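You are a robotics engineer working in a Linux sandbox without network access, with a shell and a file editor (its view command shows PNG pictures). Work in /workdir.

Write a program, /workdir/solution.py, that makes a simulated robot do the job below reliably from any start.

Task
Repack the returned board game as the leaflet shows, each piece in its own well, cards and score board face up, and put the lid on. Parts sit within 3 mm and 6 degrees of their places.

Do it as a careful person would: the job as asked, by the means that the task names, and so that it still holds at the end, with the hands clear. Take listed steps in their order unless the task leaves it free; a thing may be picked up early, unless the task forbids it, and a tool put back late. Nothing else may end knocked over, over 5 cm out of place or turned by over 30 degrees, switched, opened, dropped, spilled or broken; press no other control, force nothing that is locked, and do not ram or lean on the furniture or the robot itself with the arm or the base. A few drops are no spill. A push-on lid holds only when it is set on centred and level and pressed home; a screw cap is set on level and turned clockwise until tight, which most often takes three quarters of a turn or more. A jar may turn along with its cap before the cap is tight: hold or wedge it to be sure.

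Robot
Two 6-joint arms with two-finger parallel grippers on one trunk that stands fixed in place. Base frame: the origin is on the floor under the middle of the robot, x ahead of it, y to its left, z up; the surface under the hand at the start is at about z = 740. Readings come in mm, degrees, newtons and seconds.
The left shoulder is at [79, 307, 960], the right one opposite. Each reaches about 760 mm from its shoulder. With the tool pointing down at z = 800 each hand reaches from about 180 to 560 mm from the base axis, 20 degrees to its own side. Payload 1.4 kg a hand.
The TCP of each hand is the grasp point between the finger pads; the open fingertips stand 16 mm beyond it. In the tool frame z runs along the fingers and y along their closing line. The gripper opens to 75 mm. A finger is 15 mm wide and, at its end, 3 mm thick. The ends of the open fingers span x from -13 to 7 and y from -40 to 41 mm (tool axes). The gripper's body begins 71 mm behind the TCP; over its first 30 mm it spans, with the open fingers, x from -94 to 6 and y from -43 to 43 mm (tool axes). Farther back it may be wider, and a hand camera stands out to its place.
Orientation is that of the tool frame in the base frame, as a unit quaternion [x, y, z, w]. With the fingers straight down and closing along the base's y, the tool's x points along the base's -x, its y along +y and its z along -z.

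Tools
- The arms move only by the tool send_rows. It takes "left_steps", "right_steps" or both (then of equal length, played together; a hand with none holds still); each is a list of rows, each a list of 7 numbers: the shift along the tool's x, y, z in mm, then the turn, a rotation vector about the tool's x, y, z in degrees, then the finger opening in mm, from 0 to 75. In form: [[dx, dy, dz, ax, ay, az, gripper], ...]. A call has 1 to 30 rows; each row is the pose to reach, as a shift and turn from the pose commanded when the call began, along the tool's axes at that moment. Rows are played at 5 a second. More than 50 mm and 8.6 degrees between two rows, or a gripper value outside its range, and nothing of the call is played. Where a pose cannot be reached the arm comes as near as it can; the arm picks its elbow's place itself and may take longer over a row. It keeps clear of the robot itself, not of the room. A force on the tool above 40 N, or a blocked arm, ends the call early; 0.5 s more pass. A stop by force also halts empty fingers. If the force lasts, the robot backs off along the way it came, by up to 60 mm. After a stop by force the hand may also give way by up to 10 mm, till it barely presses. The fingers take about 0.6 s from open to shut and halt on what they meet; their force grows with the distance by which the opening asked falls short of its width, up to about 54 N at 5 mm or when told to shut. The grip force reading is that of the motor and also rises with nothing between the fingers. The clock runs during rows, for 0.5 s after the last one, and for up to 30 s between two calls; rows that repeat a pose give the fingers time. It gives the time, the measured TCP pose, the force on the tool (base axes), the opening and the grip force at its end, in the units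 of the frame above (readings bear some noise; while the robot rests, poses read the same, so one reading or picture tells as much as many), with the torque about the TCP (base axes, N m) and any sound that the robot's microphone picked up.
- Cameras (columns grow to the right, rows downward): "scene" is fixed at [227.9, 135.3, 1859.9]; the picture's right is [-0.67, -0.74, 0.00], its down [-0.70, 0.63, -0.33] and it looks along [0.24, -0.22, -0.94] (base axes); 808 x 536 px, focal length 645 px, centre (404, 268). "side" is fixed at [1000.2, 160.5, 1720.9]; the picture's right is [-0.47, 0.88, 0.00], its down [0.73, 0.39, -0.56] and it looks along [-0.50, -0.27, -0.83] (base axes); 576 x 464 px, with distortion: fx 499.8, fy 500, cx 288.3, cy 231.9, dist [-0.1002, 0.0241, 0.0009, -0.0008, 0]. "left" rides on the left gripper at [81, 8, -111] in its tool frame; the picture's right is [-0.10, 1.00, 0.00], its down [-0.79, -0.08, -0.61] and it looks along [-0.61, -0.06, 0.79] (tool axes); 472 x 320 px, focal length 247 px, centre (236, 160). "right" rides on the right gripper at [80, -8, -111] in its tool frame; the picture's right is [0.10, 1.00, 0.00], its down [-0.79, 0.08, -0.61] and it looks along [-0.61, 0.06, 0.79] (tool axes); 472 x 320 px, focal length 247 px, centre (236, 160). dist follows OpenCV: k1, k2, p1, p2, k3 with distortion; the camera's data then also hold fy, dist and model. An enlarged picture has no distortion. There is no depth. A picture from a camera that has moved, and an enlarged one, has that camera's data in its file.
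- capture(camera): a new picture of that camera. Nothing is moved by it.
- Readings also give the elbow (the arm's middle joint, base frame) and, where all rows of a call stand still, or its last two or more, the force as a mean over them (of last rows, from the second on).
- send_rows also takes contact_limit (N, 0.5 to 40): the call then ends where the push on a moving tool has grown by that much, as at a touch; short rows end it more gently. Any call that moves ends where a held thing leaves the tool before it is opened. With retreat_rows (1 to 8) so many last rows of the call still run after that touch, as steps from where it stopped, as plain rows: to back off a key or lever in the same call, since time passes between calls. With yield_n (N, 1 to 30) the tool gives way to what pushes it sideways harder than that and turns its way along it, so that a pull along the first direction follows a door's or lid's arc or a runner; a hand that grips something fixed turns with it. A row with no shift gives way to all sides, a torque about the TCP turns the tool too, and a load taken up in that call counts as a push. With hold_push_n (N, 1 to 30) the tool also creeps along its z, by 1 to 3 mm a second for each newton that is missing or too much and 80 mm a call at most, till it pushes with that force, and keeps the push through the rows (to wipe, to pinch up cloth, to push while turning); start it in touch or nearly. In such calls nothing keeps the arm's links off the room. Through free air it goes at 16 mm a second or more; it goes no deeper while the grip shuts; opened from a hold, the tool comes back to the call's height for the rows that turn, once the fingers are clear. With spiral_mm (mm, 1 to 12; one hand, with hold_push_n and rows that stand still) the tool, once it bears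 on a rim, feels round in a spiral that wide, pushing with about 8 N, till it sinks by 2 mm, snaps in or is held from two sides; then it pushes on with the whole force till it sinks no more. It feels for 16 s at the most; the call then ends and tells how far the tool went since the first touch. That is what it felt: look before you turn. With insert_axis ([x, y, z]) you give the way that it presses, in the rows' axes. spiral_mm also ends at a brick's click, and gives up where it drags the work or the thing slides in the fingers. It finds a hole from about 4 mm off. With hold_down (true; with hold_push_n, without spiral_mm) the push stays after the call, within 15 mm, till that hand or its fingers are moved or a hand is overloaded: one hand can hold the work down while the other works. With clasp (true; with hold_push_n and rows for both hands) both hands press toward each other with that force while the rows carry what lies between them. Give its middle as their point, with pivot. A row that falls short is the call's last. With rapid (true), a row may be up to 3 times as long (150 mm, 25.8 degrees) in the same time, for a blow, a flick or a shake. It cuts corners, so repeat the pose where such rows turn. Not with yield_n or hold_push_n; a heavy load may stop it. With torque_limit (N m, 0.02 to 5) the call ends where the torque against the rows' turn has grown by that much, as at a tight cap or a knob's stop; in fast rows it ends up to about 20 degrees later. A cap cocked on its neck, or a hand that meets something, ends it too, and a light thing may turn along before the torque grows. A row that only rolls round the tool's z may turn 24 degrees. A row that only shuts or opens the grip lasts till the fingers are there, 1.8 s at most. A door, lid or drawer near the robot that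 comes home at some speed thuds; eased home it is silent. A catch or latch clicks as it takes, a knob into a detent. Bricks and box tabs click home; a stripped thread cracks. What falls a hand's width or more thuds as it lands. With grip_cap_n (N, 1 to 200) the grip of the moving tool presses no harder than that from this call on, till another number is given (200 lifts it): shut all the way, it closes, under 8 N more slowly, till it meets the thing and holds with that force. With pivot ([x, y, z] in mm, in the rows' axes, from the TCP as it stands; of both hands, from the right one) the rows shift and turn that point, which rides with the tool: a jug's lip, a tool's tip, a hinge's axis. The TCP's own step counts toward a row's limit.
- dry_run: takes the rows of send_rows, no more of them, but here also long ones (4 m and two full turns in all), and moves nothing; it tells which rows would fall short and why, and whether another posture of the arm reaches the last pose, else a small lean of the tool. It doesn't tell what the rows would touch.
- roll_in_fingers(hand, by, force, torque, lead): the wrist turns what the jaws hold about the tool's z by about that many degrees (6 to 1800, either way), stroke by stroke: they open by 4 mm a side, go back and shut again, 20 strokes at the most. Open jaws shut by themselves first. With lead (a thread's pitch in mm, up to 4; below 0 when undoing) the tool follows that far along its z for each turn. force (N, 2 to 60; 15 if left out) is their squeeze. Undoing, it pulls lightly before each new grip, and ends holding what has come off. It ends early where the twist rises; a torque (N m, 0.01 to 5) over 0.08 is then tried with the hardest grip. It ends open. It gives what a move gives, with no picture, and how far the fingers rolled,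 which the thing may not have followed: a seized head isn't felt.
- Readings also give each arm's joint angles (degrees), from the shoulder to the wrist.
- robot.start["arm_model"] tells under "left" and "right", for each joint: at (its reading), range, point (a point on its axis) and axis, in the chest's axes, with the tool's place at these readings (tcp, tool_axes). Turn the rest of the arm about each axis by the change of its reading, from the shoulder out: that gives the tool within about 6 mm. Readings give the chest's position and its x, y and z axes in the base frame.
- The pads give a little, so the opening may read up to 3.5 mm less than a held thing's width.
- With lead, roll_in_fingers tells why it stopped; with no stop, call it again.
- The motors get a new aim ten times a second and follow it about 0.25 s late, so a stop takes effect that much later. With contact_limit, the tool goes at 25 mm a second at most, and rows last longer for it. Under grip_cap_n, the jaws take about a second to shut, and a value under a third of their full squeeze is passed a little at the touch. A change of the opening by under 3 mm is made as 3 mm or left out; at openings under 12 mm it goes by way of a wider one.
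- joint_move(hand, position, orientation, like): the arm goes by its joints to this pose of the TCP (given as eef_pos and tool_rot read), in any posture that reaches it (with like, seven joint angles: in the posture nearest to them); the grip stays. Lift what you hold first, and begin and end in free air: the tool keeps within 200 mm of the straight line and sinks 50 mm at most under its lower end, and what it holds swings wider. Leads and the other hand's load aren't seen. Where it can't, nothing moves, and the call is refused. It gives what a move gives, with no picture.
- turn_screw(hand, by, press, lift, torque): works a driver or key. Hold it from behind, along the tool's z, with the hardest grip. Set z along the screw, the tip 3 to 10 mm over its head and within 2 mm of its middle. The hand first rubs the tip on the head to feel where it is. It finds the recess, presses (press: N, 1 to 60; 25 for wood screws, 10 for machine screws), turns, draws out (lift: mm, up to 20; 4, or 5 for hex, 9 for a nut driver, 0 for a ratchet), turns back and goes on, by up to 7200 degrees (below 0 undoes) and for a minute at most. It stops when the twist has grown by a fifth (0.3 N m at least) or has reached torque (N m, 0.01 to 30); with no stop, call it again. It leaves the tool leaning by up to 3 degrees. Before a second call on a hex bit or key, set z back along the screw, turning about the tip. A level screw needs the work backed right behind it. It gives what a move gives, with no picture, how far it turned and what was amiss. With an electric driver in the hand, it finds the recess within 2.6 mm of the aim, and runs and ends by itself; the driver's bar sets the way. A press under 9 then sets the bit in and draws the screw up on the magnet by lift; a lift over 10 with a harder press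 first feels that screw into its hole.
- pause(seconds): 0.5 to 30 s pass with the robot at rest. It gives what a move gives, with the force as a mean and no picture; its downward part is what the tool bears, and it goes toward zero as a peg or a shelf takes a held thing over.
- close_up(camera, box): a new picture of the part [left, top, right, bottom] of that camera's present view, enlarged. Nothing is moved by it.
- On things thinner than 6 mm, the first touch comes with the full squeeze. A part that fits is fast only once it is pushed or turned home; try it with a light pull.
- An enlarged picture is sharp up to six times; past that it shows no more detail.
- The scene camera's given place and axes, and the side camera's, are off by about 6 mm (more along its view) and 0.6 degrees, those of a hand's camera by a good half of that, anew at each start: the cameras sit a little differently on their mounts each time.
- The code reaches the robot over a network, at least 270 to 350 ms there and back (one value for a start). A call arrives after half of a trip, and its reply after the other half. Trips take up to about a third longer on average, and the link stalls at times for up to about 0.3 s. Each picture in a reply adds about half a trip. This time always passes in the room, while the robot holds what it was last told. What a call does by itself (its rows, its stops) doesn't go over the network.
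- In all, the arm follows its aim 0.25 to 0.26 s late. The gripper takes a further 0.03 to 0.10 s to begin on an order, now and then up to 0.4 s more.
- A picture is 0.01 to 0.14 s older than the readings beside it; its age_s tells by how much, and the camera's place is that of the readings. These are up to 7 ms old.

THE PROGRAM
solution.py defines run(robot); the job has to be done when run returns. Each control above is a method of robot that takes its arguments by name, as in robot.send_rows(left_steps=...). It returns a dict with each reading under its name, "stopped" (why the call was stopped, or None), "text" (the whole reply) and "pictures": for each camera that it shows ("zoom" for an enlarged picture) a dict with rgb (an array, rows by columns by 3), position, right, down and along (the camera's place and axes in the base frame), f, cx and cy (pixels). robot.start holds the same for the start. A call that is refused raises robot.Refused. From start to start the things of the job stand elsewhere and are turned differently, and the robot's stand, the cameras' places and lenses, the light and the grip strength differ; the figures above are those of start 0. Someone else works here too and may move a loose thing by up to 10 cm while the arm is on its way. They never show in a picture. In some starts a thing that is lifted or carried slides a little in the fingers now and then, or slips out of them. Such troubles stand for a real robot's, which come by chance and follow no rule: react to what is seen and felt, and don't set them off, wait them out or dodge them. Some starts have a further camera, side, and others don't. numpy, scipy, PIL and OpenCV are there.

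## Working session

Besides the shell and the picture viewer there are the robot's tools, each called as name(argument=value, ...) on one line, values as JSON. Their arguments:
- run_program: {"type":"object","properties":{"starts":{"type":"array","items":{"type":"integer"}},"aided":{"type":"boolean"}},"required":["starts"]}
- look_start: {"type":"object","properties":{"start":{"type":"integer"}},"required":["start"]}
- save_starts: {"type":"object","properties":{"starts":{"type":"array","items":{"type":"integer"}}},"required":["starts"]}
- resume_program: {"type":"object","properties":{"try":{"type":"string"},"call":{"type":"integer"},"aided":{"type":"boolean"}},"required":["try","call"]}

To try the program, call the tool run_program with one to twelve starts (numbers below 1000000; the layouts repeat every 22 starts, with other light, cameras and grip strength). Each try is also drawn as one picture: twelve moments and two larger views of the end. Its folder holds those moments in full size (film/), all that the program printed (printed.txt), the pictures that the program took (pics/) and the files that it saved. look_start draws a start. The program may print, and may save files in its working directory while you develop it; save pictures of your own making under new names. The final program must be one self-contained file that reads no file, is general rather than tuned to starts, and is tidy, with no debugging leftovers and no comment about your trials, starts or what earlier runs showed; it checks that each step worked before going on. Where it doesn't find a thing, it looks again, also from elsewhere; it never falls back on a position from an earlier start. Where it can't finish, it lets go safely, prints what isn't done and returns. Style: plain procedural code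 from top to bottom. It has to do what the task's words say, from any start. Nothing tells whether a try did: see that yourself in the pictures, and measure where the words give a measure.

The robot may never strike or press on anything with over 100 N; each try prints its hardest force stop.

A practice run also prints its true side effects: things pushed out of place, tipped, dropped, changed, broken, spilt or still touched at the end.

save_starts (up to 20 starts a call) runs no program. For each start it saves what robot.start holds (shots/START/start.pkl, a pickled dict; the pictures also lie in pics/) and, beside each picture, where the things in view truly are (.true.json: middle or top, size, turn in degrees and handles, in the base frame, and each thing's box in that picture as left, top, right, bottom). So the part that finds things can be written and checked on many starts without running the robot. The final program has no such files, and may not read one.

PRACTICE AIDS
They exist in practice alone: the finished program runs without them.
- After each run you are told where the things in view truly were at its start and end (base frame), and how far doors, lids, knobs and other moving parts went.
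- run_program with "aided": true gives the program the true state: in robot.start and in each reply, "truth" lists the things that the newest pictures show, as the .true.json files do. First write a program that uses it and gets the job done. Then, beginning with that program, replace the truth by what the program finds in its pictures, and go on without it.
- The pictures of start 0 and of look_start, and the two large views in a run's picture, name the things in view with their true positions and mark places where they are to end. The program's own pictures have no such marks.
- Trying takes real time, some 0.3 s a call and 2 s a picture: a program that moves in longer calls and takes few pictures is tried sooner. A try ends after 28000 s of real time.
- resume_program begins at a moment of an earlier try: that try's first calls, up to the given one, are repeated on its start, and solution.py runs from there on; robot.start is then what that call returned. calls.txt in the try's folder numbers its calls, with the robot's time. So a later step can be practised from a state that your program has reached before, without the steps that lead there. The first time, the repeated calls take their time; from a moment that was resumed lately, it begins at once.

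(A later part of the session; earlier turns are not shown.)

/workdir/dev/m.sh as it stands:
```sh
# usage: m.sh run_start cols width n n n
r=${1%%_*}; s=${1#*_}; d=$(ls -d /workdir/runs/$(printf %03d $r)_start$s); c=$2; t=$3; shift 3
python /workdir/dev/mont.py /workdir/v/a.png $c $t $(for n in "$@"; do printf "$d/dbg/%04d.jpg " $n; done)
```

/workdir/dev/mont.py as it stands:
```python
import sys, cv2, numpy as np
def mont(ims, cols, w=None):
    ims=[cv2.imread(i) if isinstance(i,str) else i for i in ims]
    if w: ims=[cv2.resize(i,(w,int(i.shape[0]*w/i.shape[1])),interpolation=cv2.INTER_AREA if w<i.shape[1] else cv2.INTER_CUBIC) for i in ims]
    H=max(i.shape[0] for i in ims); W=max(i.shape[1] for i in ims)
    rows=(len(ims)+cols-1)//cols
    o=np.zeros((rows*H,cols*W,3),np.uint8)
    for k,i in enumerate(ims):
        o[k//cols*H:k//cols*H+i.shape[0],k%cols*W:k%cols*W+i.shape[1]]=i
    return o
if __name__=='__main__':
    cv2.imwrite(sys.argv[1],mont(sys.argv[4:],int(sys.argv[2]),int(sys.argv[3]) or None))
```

```bash
cd /workdir; cat src/p8_pieces.py
```

```text
# ---------------------------------------------------------------- keeping things in sight

def share_needed(thing):
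    """How much of a thing's outline has to fit; one that rests on the rim of its well lies partly in the dark."""
    return 0.4 if thing.perched else 0.55


def find_again(w, view, thing, reach):
    """Matches and fits a thing that lies within reach of where it was; tells whether it is there."""
    pose, cov = pose_of(w, thing), w.cov.copy()
    on_mat = is_on_mat(thing, pose)
    matches = match(w, view, thing, [pose], reach, facing=True, ground="any")[:1]
    if on_mat:
        matches.append(best_match(w, view, thing, rest_of(thing, pose), pose, reach))

    def fit_from(start, need=np.inf):
        moved = as_step(inv(pose) @ start)
        w.cov = cov.copy()
        mm, degrees = max(2, norm(moved[:3]) - 8), max(3, norm(moved[3:]) / DEG - 8)
        loosen(w, thing, flat_spread(mm, degrees) if on_mat else spread(mm, degrees))
        return fit(w, view, thing, start, 6 if thing.size.max() > 100 else 3.5, need)

    starts = [nearest_turn(thing, start, pose) for score, start in matches if score > 0.2] + [pose]
    dbg("  again", thing.name, [round(m[0], 2) for m in matches], [round(float(fit_from(s)), 2) for s in starts])  #DBG
    # In the shade, the tub and the timer hardly stand out against the mat.
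    need = 0.4 if thing.name in ("tub", "timer") else share_needed(thing)
    return fit_from(max(starts, key=fit_from), need) >= need


def follow(w, view, thing):
    """Fits a thing that should lie where it was, but may have been pushed."""
    need = share_needed(thing)
    if fit(w, view, thing, need=need, surprise=3.5 if thing is w.box else 5) >= need:
        return True
    loosen(w, thing, flat_spread(4, 2) if is_on_mat(thing, pose_of(w, thing)) else spread(3, 4))
    return fit(w, view, thing, reach=5, need=need) >= need or find_again(w, view, thing, 30)


def views_of(w, camera, thing, margin):
    """A camera's view of a thing; for the lid, which shows little but a dark side to a low hand, then the scene's."""
    yield view_of(w, camera, thing, margin)
    if thing is w.lid and camera in HANDS:
        yield view_of(w, "scene", thing, 24)


def see(w, camera, thing, margin=8.0):
    if not any(follow(w, view, thing) for view in views_of(w, camera, thing, margin)):
        thing.found, thing.doubted = False, thing in w.pieces and thing.failures > 0
        raise Trouble("the %s is not where it was" % thing.name)
    if thing is w.box:
        follow_box(w)


def follow_held(w, view, piece, need, looseness=1):
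    """Fits a piece that should sit in the fingers as it did, and gives the share that fits."""
    if w.arms[piece.holder].width < piece.width / 2:
        raise Trouble("the %s has slipped out of the fingers" % piece.name)
    loosen(w, piece, spread((0.2, 0.1, 0.4), (max(0.2, piece.swivel / 12), 0.8, 0.2)) * looseness)
    return fit(w, view, piece, need=need, surprise=4)


def see_held(w, piece):
    """Looks, well above all else, how a piece sits in the fingers, and raises Slid if that has changed much."""
    hand, held, at = piece.holder, w.value[piece.name], w.index[piece.name]
    view = view_of(w, hand, piece, 14)
    share, support = follow_held(w, view, piece, np.inf), piece.support
    cov, values, pads = w.cov.copy(), dict(w.value), tool_pose(w, hand) @ shift(*PAD)
    slides = [pads @ shift(0, 0, mm) @ turn(Y, degrees * DEG) @ turn(X, aside * DEG) @ shift(*-PAD) @ held
              for aside in (0, -12, 12) if abs(aside) < 2 * piece.swivel
              for degrees in (0, -12, 12, -26, 26) for mm in (0, 4, -4, 8, 12)]
    near = share >= (0.6 if piece.die else 0.72)
    best_start(w, view, piece, slides[:1 if near else None], spread((3, 0.3, 3), (piece.swivel, 10, 0.7)), 2.5)
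    better = fit(w, view, piece)
    moved = as_step(inv(held) @ w.value[piece.name])
    beyond_doubt = moved @ inv(cov[at, at] + w.cov[at, at]) @ moved > 3.5 ** 2
    slid = as_step(shift(*-PAD) @ w.value[piece.name] @ inv(held) @ shift(*PAD))
    dbg("  slide?", round(share, 2), round(better, 2), support, piece.support, slid / spread(1, 1), np.sqrt(moved @ inv(cov[at, at] + w.cov[at, at]) @ moved).round(1))  #DBG
    # The wider the swing, the better it has to fit, since an edge behind the piece may pass for one of its own.
    need = 0.55 + 0.35 * ramp(norm(slid[3:]) / DEG, 15, 30)
    if better < need or piece.support < support * (0.97 if beyond_doubt and near else 1.18):
        w.cov, w.value = cov, values
        if fit(w, view, piece, need=0.35, surprise=4) < 0.35:
            raise Trouble("the %s is not seen in the fingers" % piece.name)
    elif np.abs(slid / spread(2, 4)).max() > 1:
        dbg("SLID", slid / spread(1, 1))  #DBG
        raise Slid("the %s has slid in the fingers" % piece.name)


def fit_lengthwise(w, view, board):
    """Fits the score board, which may have slid along its length, and tells whether it was seen.

    Its ends are easily mistaken for the fence or the wall, so the ends of its stripes tell how far it has slid.
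    """
    pose, slides = inv(camera_belief(w, view.camera)[0]) @ pose_of(w, board), np.arange(-14, 15)
    line, striped = np.array([(x, y, 0) for y in (-2, 2) for x in range(-106, 107)]), 0
    outlines = hand_outlines(w, view)
    for points, colour in board.marks:
        if colour != "yellow":
            pixels = project(view, carry(pose, line + points.mean(0))).reshape(2, -1, 2)
            rgb, seen = sample(view, pixels), in_sight(view, pixels, outlines, 2)
            striped += ((likeness(view, rgb, colour) - likeness(view, rgb, "tan")) * seen).sum(0)
    slid = slides[np.argmax(np.convolve(striped, np.ones(185), "valid") - 0.4 * np.abs(slides))]
    dbg("  stripes", slid)  #DBG
    before, lengthwise = w.value[board.name], w.index[board.name].start
    w.value[board.name] = before @ shift(slid)
    w.cov[lengthwise, lengthwise] += 0.7 ** 2
    seen = fit(w, view, board, surprise=5) >= 0.45
    if not seen:
        w.value[board.name] = before
    return seen


def read_pips(w, view, die):
    """Notes which face a die shows and tells whether that was plain; the pips tell well how the die lies."""
    pose = inv(camera_belief(w, view.camera)[0]) @ pose_of(w, die)
    rgb = sample(view, project(view, carry(pose, np.vstack([PIP_SPOTS, BETWEEN_PIPS])))[None])[0] + 1
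    paleness = rgb.min(1) / rgb.max(1)
    paleness = paleness[:9] - np.median(paleness[9:])
    shown = paleness > 0.55 * paleness.max()
    plain = shows_top(view, pose) and paleness.max() > 0.2 and shown.sum() <= 6 and (shown == shown[::-1]).all()
    if plain:
        die.lines = pips(PIP_SPOTS[shown])
    return plain


def locate(w, hand, thing):
    """Makes sure that nothing has been moved, and finds a thing exactly from the hand above it."""
    w.overview = take_view(w, "scene")
    gone = [other for other in w.things if other.found and not other.packed and not still_there(w, other)]
    if thing.die:
        thing.lines = []
    view = not gone and next((view for view in views_of(w, hand, thing, 24) if find_again(w, view, thing, 22)), None)
    if not view:
        for other in gone or [thing]:
            other.found = False
        thing.doubted = not gone and thing in w.pieces
        raise Trouble("the %s is not where it was" % (gone or [thing])[0].name)
    if thing.die:
        read_pips(w, view, thing)


# ---------------------------------------------------------------- dragging things over the mat

# In which parts of its way a thing is shifted along x, shifted along y, and turned.
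TIMINGS = [((0, 1), (0, 1), (0, 1)), ((0, 0.6), (0.4, 1), (0, 1)), ((0, 0.5), (0, 0.5), (0.5, 1)),
           ((0.5, 1), (0.5, 1), (0, 0.5)), ((0, 0.7), (0, 0.7), (0.3, 1)), ((0, 1), (0, 1), (0.5, 0.95)),
           ((0, 0.35), (0.3, 1), (0.3, 0.7))]
# How far below a thing's top the fingertips aim, to hold it by friction.
PUSH = 14.0


def ground_way(start, place, spin, timing):
    shares = ramp(np.linspace(0, 1, 50)[:, None], *np.transpose(timing))
    way = turn(Z, spin * shares[:, 2]) @ shift(*-start[:3, 3]) @ start
    way[:, :3, 3] = start[:3, 3] + np.r_[place - start[:2, 3], 0] * shares
    return way


def is_hit(thing, way, solids, margin):
    """Whether a thing that is dragged along a way comes nearer to a solid than the margin, and than it is."""
    balls = footprint(thing)
    return any(gap.min() < min(margin, gap[0] - 1) for gap in (clearance(way, balls, [solid]) for solid in solids))


def dragging_plan(w, thing, way, hold, slack):
    """The hand and the grip that take a thing farthest along a way, and how many of its poses they reach."""
    grips, opening, push = hold
    grips, move = np.array(grips), (inv(way[0]) @ way[-1])[:3, 3]
    heading = move @ grips[:, :3, :3] / (norm(move) + 1)
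    # A fingertip that bears down while it runs ahead of the wrist digs in.
    ahead = heading @ (50, 0, 182) + np.abs(heading[:, 1]) * opening / 2
    awkward = 2 * (1 + grips[:, 2, 2]) + 3 * ramp(ahead, 10, 50) * bool(push)
    awkward += np.random.default_rng(thing.failures).uniform(0, min(thing.failures, 4), len(grips))
    options, least = [], len(way) / (8 if thing is w.box else 1.5)
    for hand in HANDS:
        for grip, extra, cost in zip(grips, awkward, strain(w, hand, way @ grips[:, None], slack)):
            reached = int(np.argmin(np.r_[np.isfinite(cost), False]))
            options += [(cost[:end].max() + extra + 8 * (1 - end / len(way)), hand, grip, end)
                        for end in {reached, reached * 4 // 5, reached // 2} if end > least]
    held = [thing] + [piece for piece in w.pieces if piece.packed and thing is w.box]
    others, balls = obstacles(w, held), hand_points(opening)
    for _, hand, grip, end in possible(options)[:150]:
        tools = way[:end] @ grip
        ways = approach(tools[[0, -1]], REACH_IN)
        if (np.isfinite(strain(w, hand, ways, slack)).all()
                and clearance(ways[0], balls, solids_of(w, held)).min() > -0.5
                and clearance(np.concatenate([tools, *ways]), balls, others).min() > 6 - 1.5 * slack):
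            return hand, grip, end
    return None


def fingertips_on(point, yaw, tilt, roll=0):
    """The tool's pose with the lowest edge of its fingertips on a point."""
    axes = turn(Z, yaw) @ turn(Y, -tilt * DEG) @ DOWN @ turn(Z, roll * DEG)
    return shift(*point) @ axes @ shift(-FINGER_FRONT, FINGER[0, 2] * np.sign(roll), -FINGER[0, 0])


def top_grips(thing, inset=None):
    """Tool poses in a thing's frame with the fingertips on its top: at its middle, or inset from its near edges."""
    poses = []
    for yaw in around(24):
        place = np.sign(np.round([np.cos(yaw), np.sin(yaw)], 3)) * (inset - thing.size[:2] / 2) if inset else (0, 0)
        poses += [fingertips_on((*place, thing.size[2] / 2), yaw, tilt) for tilt in (10, 22, 34)]
    return poses


def drag(w, thing, ways, *holds):
    """Slides a thing along the first of some ways that a hand can follow, and tells whether there was one.

    Each hold gives grips, an opening and a push in mm. With a push the fingers bear on the thing, else they pinch it.
    """
    for slack, hold, way in product((0, SLACK), holds, ways):
        plan = dragging_plan(w, thing, way, hold, slack)
        if plan:
            break
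    else:
        return False
    (hand, grip, end), (_, opening, push) = plan, hold
    dbg("DRAG", thing.name, hand, end, way[0][:2, 3], way[end - 1][:2, 3], round(yaw_of(way[end - 1]) / DEG), grip[:3, 3], round(yaw_of(grip) / DEG), np.degrees(np.arccos(-grip[2, 2])).round())  #DBG
    take_over(w, hand)
    w.arms[hand].opening = opening
    travel(w, hand, approach(way[0] @ grip, REACH_IN)[-1])
    locate(w, hand, thing)
    for distance in (22, 3 * bool(push)):
        start = nearest_turn(thing, pose_of(w, thing), way[0])
        close_in(w, hand, shift(*PAD), approach(start @ grip, [distance])[0] @ shift(*PAD), 1.8, 2, pace=8)
        if distance > 3:
            see(w, hand, thing)
    thing.found = False
    tools = [tool_pose(w, hand)]
    if push:
        tools += between(tools[-1], raised(start @ grip, -push), 4, 3)
    else:
        set_fingers(w, hand, 0, 3, grip_cap_n=45 if thing is w.box else GRIP_FORCE)
    for pose in way[end - 1:2:-4][::-1]:
        tools += between(tools[-1], raised(pose @ grip, -push), 9, 4)
    lead(w, {hand: tools[1:]}, 3)
    if not push:
        close_in(w, hand, inv(grip), way[end - 1], (5, 5, 50), (90, 90, 2), 2)
        set_fingers(w, hand, opening, 2)
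    slide(w, hand, approach(tool_pose(w, hand), REACH_IN)[-1], 10)
    park(w, hand)
    suppose(w, thing, way[end - 1], flat_spread(15, 8))
    thing.found = find_again(w, view_of(w, "scene", thing, 50), thing, 45)
    dbg("DRAGGED", thing.found, pose_of(w, thing)[:2, 3], round(yaw_of(pose_of(w, thing)) / DEG))  #DBG
    if not thing.found:
        survey(w)
    follow_box(w)
    return True


def drag_nearer(w, thing):
    """Slides a thing that lies far out towards the robot, held anyhow, and tells whether it could."""
    start = pose_of(w, thing)
    away = min((start[:2, 3] - shoulder(hand)[:2] for hand in HANDS), key=norm)
    if norm(away) < 540 or not is_on_mat(thing, start):
        return False
    ways = [ground_way(start, start[:2, 3] - turn(Z, aside * DEG)[:2, :2] @ away * length / norm(away), 0, TIMINGS[0])
            for length in (90, 50) for aside in (0, -25, 25, -50, 50)]
    ways = [way for way in ways if not is_hit(thing, way, obstacles(w, [thing])[1:], 20)]
    level, yaws = inv(start) @ shift(*start[:3, 3]), range(-90, 91, 10)
    pinches = [level @ pose @ shift(z=-back) for back in (0, 4)
               for pose, _ in grips(5, [(yaw, 0) for yaw in yaws], (32, 42, 49, 54.5, 58.5))]
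    holds = [(pinches, min(norm(thing.size[:2]) + OPEN_TO_GRIP, 75), 0)]
    if thing.size.max() > 100:
        holds.append((top_grips(thing, 20), 14, PUSH))
    # Rolled so that its camera is out of the way, the hand lies flatter and reaches farther than it can grip.
    top = 0, 0, extent(thing, start)[1][2] - start[2, 3]
    holds.append(([level @ fingertips_on(top, yaw * DEG, tilt, roll)
                   for yaw, tilt, roll in product(yaws, (50, 56, 62), (-60, 60))], 0, 9))
    return drag(w, thing, ways, *holds)


# ---------------------------------------------------------------- handling the pieces

GRIP_FORCE = 25
CARRY_HEIGHT = BOX_TOP + 14


def pick_up(w, hand, piece, grip):
    take_over(w, hand)
    w.arms[hand].opening = opening_for(w, pose_of(w, piece), grip)
    tool = way_to_thing(w, hand, piece, pose_of(w, piece), grip)[1] @ grip[0]
    travel(w, hand, approach(tool, REACH_IN)[-1])
    locate(w, hand, piece)
    cost, pose = way_to_thing(w, hand, piece, pose_of(w, piece), grip, true_joints(w, hand, tool), SLACK)
    if not np.isfinite(cost):
        raise Trouble("the %s cannot be gripped as planned" % piece.name)
    seize = inv(pose_of(w, piece)) @ pose @ grip[0]
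    above = extent(piece, pose)[1][2] + 4 - carry(pose @ grip[0], [(0, 0, 16)])[0, 2]
    for distance, mm in ((min(above / 0.88, 40), 2.0), (0, 1.5), (0, 1.2)):
        goal = approach(pose_of(w, piece) @ seize, [distance])[0]
        close_in(w, hand, shift(*PAD), goal @ shift(*PAD), mm, 1.5, pace=8 if distance else 4)
        if mm > 1.2:
            see(w, hand, piece)
    # The shutting fingers push the piece to their middle and turn it square with their pads.
    off = as_step(shift(*-PAD) @ inv(tool_pose(w, hand)) @ pose_of(w, piece) @ seize @ shift(*PAD))
    dbg("  grip error", off / spread(1, 1))  #DBG
    held = shift(*PAD) @ as_pose(off * (1, 0, 1, 0, 1, 0)) @ shift(*-PAD) @ inv(seize)
    piece.perched, piece.alarms = False, 0
    set_fingers(w, hand, 0, 3, grip_cap_n=GRIP_FORCE)
    dbg("  width", w.arms[hand].width, grip[1])  #DBG
    if abs(w.arms[hand].width - grip[1] + 1) > 4.5:
        piece.found = False
        raise Trouble("the fingers missed the %s" % piece.name)
    suppose(w, piece, tool_pose(w, hand) @ held, spread((1, 0.35, 1), (1, 2, 0.7)), hand)
    piece.taken, piece.width = inv(seize), grip[1]
    slide(w, hand, approach(tool_pose(w, hand), [22], is_in_box(w, pose))[0], 6, 0)
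    rise(w, hand, CARRY_HEIGHT)


def grip_on(w, piece):
    return inv(w.value[piece.name]), piece.width


def despite_slides(w, step, piece, *details):
    """Does a step with a piece that is held, and begins it anew when the piece slides in the fingers."""
    for _ in range(5):
        try:
            see_held(w, piece)
            return step(w, piece, *details)
        except Slid:
            rise(w, piece.holder, CARRY_HEIGHT)
            if piece.name == "tub" and is_in_box(w, raised(pose_of(w, piece), -CARRY_HEIGHT)):
                # Its pale body, which tells how it leans, stands out only against the mat.
                swing(w, piece.holder, WAITING)
                loosen(w, piece, spread((2, 0, 2), (0, 8, 0)))
    raise Trouble("the %s keeps sliding in the fingers" % piece.name)


def release(w, piece, rest, doubt):
    """Opens the fingers a little, and draws the hand back from a piece that should come to rest at a pose."""
    hand = piece.holder
    suppose(w, piece, rest, doubt)
    set_fingers(w, hand, piece.width + OPEN_TO_RELEASE, 2)
    tool = tool_pose(w, hand)
    lead(w, {hand: between(tool, approach(tool, [38])[0], 6, 2)})


def put_down(w, piece, place, watch=True):
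    """Sets a piece that is held down on the mat."""
    hand = piece.holder
    cost, place, tool = way_to_rest(w, hand, piece, place, grip_on(w, piece), LEANS_AT_NEED, SLACK)
    if not np.isfinite(cost):
        raise Trouble("the %s cannot be put down as planned" % piece.name)
    travel(w, hand, approach(tool, [CARRY_HEIGHT])[0])
    if watch:
        see_held(w, piece)
    close_in(w, hand, shift(*PAD), approach(tool, [8])[0] @ shift(*PAD), 1.5, 1.5, pace=8)
    drop = extent(piece, pose_of(w, piece))[0][2] - TABLE + 2.5
    for _ in range(3):
        start = tool_pose(w, hand)
        lead(w, {hand: between(start, raised(start, -drop), 2, 2)})
        dbg("  touch", drop, (start - tool_pose(w, hand))[2, 3], w.arms[hand].force)  #DBG
        if (start - tool_pose(w, hand))[2, 3] < drop - 1.5:
            break
        drop = 3.5
    # A hand that still pushes would spring onto the mat as it opens.
    lead(w, {hand: [tool_pose(w, hand)]})
    release(w, piece, shift(*(pose_of(w, piece) - place)[:2, 3]) @ place, flat_spread(2, 3))
    see(w, hand, piece, 24)


def lay_down(w, piece):
    """Puts a piece that is held back on the mat as it seems to sit in the fingers, or else as it was taken."""
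    hand = piece.holder
    for held in (w.value[piece.name], piece.taken):
        w.value[piece.name] = held
        plans = possible(plan for rest in piece.rests
                         for plan in resting_plans(w, piece, hand, grip_on(w, piece), rest, hand, (), LEANS_AT_NEED))
        if plans:
            return put_down(w, piece, plans[0][1], False)
    raise Trouble("there is no place to put the %s down" % piece.name)


def insert(w, piece):
    """Lowers a piece that is held into its well, watching both, and lets it go there."""
    hand = piece.holder
    cost, free = way_to_seat(w, hand, piece, grip_on(w, piece), pose_of(w, w.box), SLACK)
    if not np.isfinite(cost):
        raise Trouble("the %s is not held so that it can go into its well" % piece.name)
    low, high = extent(piece, free)
    depth = piece.rim - low[2]
    turns = np.array([2, 2, np.degrees(1 / (high - low)[:2].max())]).clip(0.4, 2)

    def steer(height, aside=(0, 0), mm=0.0, tries=1, pace=1.5):
        goal = pose_of(w, w.box) @ shift(*aside, depth + height) @ free
        close_in(w, hand, w.value[piece.name], goal, mm, turns, tries, pace)

    def look(touched=False):
        """Where the piece is against the mouth of its well; it counts as higher if one end of it is."""
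        view = view_of(w, hand, piece, 22)
        if follow_held(w, view, piece, 0.35) < 0.35 and not (touched and follow_held(w, view, piece, 0.5, 4) >= 0.5):
            dbg("SLID? lost")  #DBG
            # A dark piece is hard to tell from the mouth of its well; in the end the look from higher up has to do.
            piece.alarms += 1
            if piece.alarms <= 2:
                raise Slid("the %s has slid in the fingers" % piece.name)
        if touched:
            loosen(w, w.box, flat_spread(0.7, 0.25))
        if fit(w, view, w.box, need=0.6, surprise=3.5) < 0.6:
            see(w, hand, w.box)
        if piece.size.max() > 100:
            # The ends of a long piece lie out of the hand camera's view.
            view = view_of(w, "scene", w.box, 15)
            fit(w, view, w.box, need=0.5, surprise=5)
            fit_lengthwise(w, view, piece)
        dbg("  look", as_step(inv(free) @ inv(pose_of(w, w.box)) @ pose_of(w, piece))[3:] / DEG, (inv(pose_of(w, w.box)) @ pose_of(w, piece) - free)[:3, 3] - (0, 0, depth), w.arms[hand].force)  #DBG
        off = inv(pose_of(w, w.box)) @ pose_of(w, piece) - free
        return off[:3, 3] + (0, 0, max(0, (block(*piece.size) @ off[2, :3]).max() - 1.3) - depth)

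    travel(w, hand, raised(pose_of(w, w.box) @ free, CARRY_HEIGHT - low[2]) @ inv(w.value[piece.name]))
    see_held(w, piece)
    see(w, hand, w.box)
    steer(9, mm=2.0, tries=2, pace=8)
    see(w, hand, w.box)
    toward = (inv(pose_of(w, w.box)) @ tool_pose(w, hand))[:2, 0]
    for aside in np.array([0, 0, 1.0, -1.0, 0, 2.0, -2.0])[:, None] * toward:
        for _ in range(3):
            steer(2.5, aside, (0.7, 0.7, 1.2), 3, 3)
            if np.abs(look()[:2] - aside).max() < 0.9:
                break
        for height in (-1, -5):
            steer(max(height, -depth - 1), aside)
        if look(True)[2] < max(-2.8, 0.6 - depth):
            break
    else:
        raise Trouble("the %s does not go into its well" % piece.name)
    for _ in range(2):
        steer(-depth - 1, aside, (3, 3, 1.7), 1, 2)
    release(w, piece, pose_of(w, piece), spread(2, 4))
    see(w, hand, w.box)
    if not is_seated(w, hand, piece):
        raise Trouble("the %s has not settled in its well" % piece.name)


def set_aside(w, piece, entries, keep_clear=(), limit=np.inf):
    """Moves a piece to a better place on the mat, if one is found at a cost under the limit."""
    cost, hand, grip, place = staging_plan(w, piece, entries, keep_clear)
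    dbg("STAGE", piece.name, round(cost, 1), hand, None if place is None else place[:3, 3])  #DBG
    if cost < limit:
        pick_up(w, hand, piece, grip)
        despite_slides(w, put_down, piece, place)
    return cost < limit


def make_room(w, piece, keep_clear=()):
    """Moves the nearest neighbour away from a piece that cannot be gripped."""
    place = pose_of(w, piece)[:3, 3]
    others = possible((gaps(place, solids_of(w, [other])[0]), other) for other in w.pieces
                      if other is not piece and not other.packed)
    for distance, other in others:
        if distance < 190 and set_aside(w, other, [], list(keep_clear) + [(shift(*place), np.full(3, 190.0))]):
            return
    piece.found, piece.doubted = False, piece in w.pieces
    raise Trouble("no hand can grip the %s" % piece.name)


def pack(w, piece):
    """Takes a piece one step towards its well."""
    entries = ways_in(w, piece, pose_of(w, w.box))
    cost, hand, grip = direct_plan(w, piece, pose_of(w, piece), entries)
    dbg("PACK", piece.name, round(cost, 1), hand, grip and np.degrees(np.arccos(-(piece.seat @ grip[0])[2, 2])).round())  #DBG
    if cost > 3 and set_aside(w, piece, entries, limit=cost - 1):
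        return
    if not np.isfinite(cost):
        return drag_nearer(w, piece) or make_room(w, piece)
    pick_up(w, hand, piece, grip)
    despite_slides(w, insert, piece)


def inspect(w, pieces):
    """Looks once more whether pieces lie in their wells, before they are covered."""
    sides = []
    for _ in range(3):
        hand = look_from_new_side(w, np.mean([pose_of(w, piece)[:3, 3] for piece in pieces], 0) + (0, 0, 18), sides)
        see(w, hand or "scene", w.box)
        pieces = [piece for piece in pieces if not is_seated(w, hand or "scene", piece)]
        if not pieces:
            return
        if any(piece.found for piece in pieces):
            break
    raise Trouble("the %s is no longer in its well" % pieces[0].name)
```

```bash
cd /workdir; sh dev/m.sh 92_201 4 400 95 96 99 103 104 113 122 125; sed -n 366,440p runs/092_start201/log.txt | grep -v "creep\|^    \|^left off\|^right off\|^leaflet" | cut -c1-170 | head -50; grep -n "tub" src/p2_things.py src/p4_sight.py src/p0_head.py
```

```text
TROUBLE the tub is not where it was t=468/297
NEAR tub 0.86 0.31 [476.36 366.11 780.8 ] [-0.79  0.62 -0.05] t=482/305
NEAR tub 0.89 0.66 [398.43 401.39 763.62] [0.31 0.   0.95] t=489/310
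  fit 127 left tub f695 n168 share 0.66 step [ 10.6   -2.4  -11.35] [  0.19 -17.71  -0.07] chi 1.9 
  fit 128 left tub f813 n165 share 0.62 step [0.09 0.92 0.8 ] [-0.26 -0.16  0.05] chi 1.1 
NEAR tub [408.86 399.53 752.89] [0. 0. 1.] t=496/312
== state 275
PACK tub 3.8 left 20.0 t=496/312
STAGE tub 3.8 left [450.   0. 753.] t=496/314
  again tub [0.9, 0.69] [0.64, 0.64, 0.64]
  fit 129 left tub f679 n180 share 0.64 step [ 0.19 -0.12 -0.13] [-0.04  0.07  0.  ] chi 0.3 
  fit 130 left tub f859 n165 share 0.55 step [0.2  0.09 0.35] [-0.05  0.19 -0.01] chi 1.1 REJECT
  fit 131 left tub f859 n165 share 0.55 step [0.31 0.11 0.24] [-0.07  0.26 -0.01] chi 1.1 
  fit 132 left tub f807 n164 share 0.51 step [-0.67 -0.71 -0.16] [-0.1   0.27 -0.03] chi 1.4 REJECT
  fit 133 left tub f807 n164 share 0.51 step [-0.72 -0.72 -0.12] [-0.09  0.28  0.  ] chi 1.0 REJECT
  again tub [0.73, 0.51] [0.51, 0.51, 0.51]
  fit 134 left tub f807 n164 share 0.51 step [-0.73 -0.73 -0.11] [-0.1  0.3  0. ] chi 1.0 
  grip error [ 0.95 -0.29 -0.36  0.56 -0.24  0.35]
  width 34.4 36
  fit 135 left tub f664 n130 share 0.45 step [-1.1  -0.4  -0.37] [-0.11  0.31  0.01] chi 0.5 REJECT
  slide? 0.45 0.45 58 58 [ 0.  0. -0.  0. -0.  0.] 0.0
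  fit 136 left tub f664 n130 share 0.45 step [-0.97 -0.38 -0.47] [-0.11  0.31  0.01] chi 1.1 
  fit 137 left tub f661 n130 share 0.69 step [-0.39  1.26  3.62] [ 0.11 -0.02  0.  ] chi 1.3 
  slide? 0.69 0.69 90 90 [-0.09 -0.03  0.18 -0.04  0.1   0.02] 0.3
  fit 138 left tub f661 n130 share 0.69 step [-0.02  0.01 -0.01] [ 0.09 -0.02  0.  ] chi 0.2 
  fit 139 left box f247 n224 share 0.79 step [-0.89 -1.33 -0.64] [-0.15  0.12 -0.1 ] chi 1.9 
  fit 140 left box f247 n244 share 0.82 step [-0.55 -0.7  -1.05] [-0.13  0.11 -0.05] chi 2.3 
  fit 141 left tub f538 n130 share 0.85 step [-0.09  0.33  0.38] [-0.05  0.07 -0.  ] chi 0.9 
  fit 142 left box f538 n102 share 0.80 step [ 0.25 -0.3   0.13] [-0.1   0.01  0.06] chi 0.8 
  look [0.45 0.2  0.48] [ 0.19 -0.13  2.57] [-5.7  6.9  1.3]
  fit 143 left tub f536 n84 share 0.93 step [-0.01 -0.19 -0.16] [-0.18  0.04 -0.  ] chi 0.6 
  fit 144 left box f536 n96 share 0.76 step [0.   0.31 0.09] [-0.02 -0.03  0.08] chi 0.6 
  look [0.24 0.22 0.46] [ 0.64 -0.02 -4.09] [-5.3  5.5  2.4]
  fit 145 left box f247 n233 share 0.79 step [-0.55 -0.82 -1.25] [-0.12  0.12 -0.13] chi 2.4 
  fit 146 left box f702 n66 share 0.86 step [0.19 0.41 0.51] [-0.03 -0.05  0.09] chi 2.2 
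  fit 147 left tub f702 n110 share 0.85 step [-0.64 -0.62  0.21] [ 0.8   0.09 -0.05] chi 1.1 
SEAT tub True 0.85 [ 0.62 -0.63  0.19]  t=538/336
== state 303
PACK timer inf None None t=538/336
STAGE timer 2.2 left [330. 400. 751.] t=538/339
  again timer [0.72, 0.71] [0.91, 0.91, 0.91]
  fit 148 left timer f755 n163 share 0.91 step [-1.22  2.48 -0.21] [ 0.06 -0.11 -0.01] chi 0.5 
  fit 149 left timer f1026 n163 share 0.94 step [ 0.13  0.18 -0.01] [-0.01  0.03  0.02] chi 0.4 
  fit 150 left timer f839 n146 share 0.88 step [ 0.73  0.26 -0.07] [ 0.06 -0.12  0.02] chi 0.9 
  grip error [-0.9  -0.89 -0.43  0.17  0.47 -1.64]
src/p2_things.py:61:def new_tub():
src/p2_things.py:65:    return new_thing("tub", (36, 36, 26), parts, seat=shift(78, 32, 19), turns=EVERY_WAY,
src/p2_things.py:148:    return [new_cards("orange", -64), new_cards("purple", 14), new_tub(), new_timer(),
```

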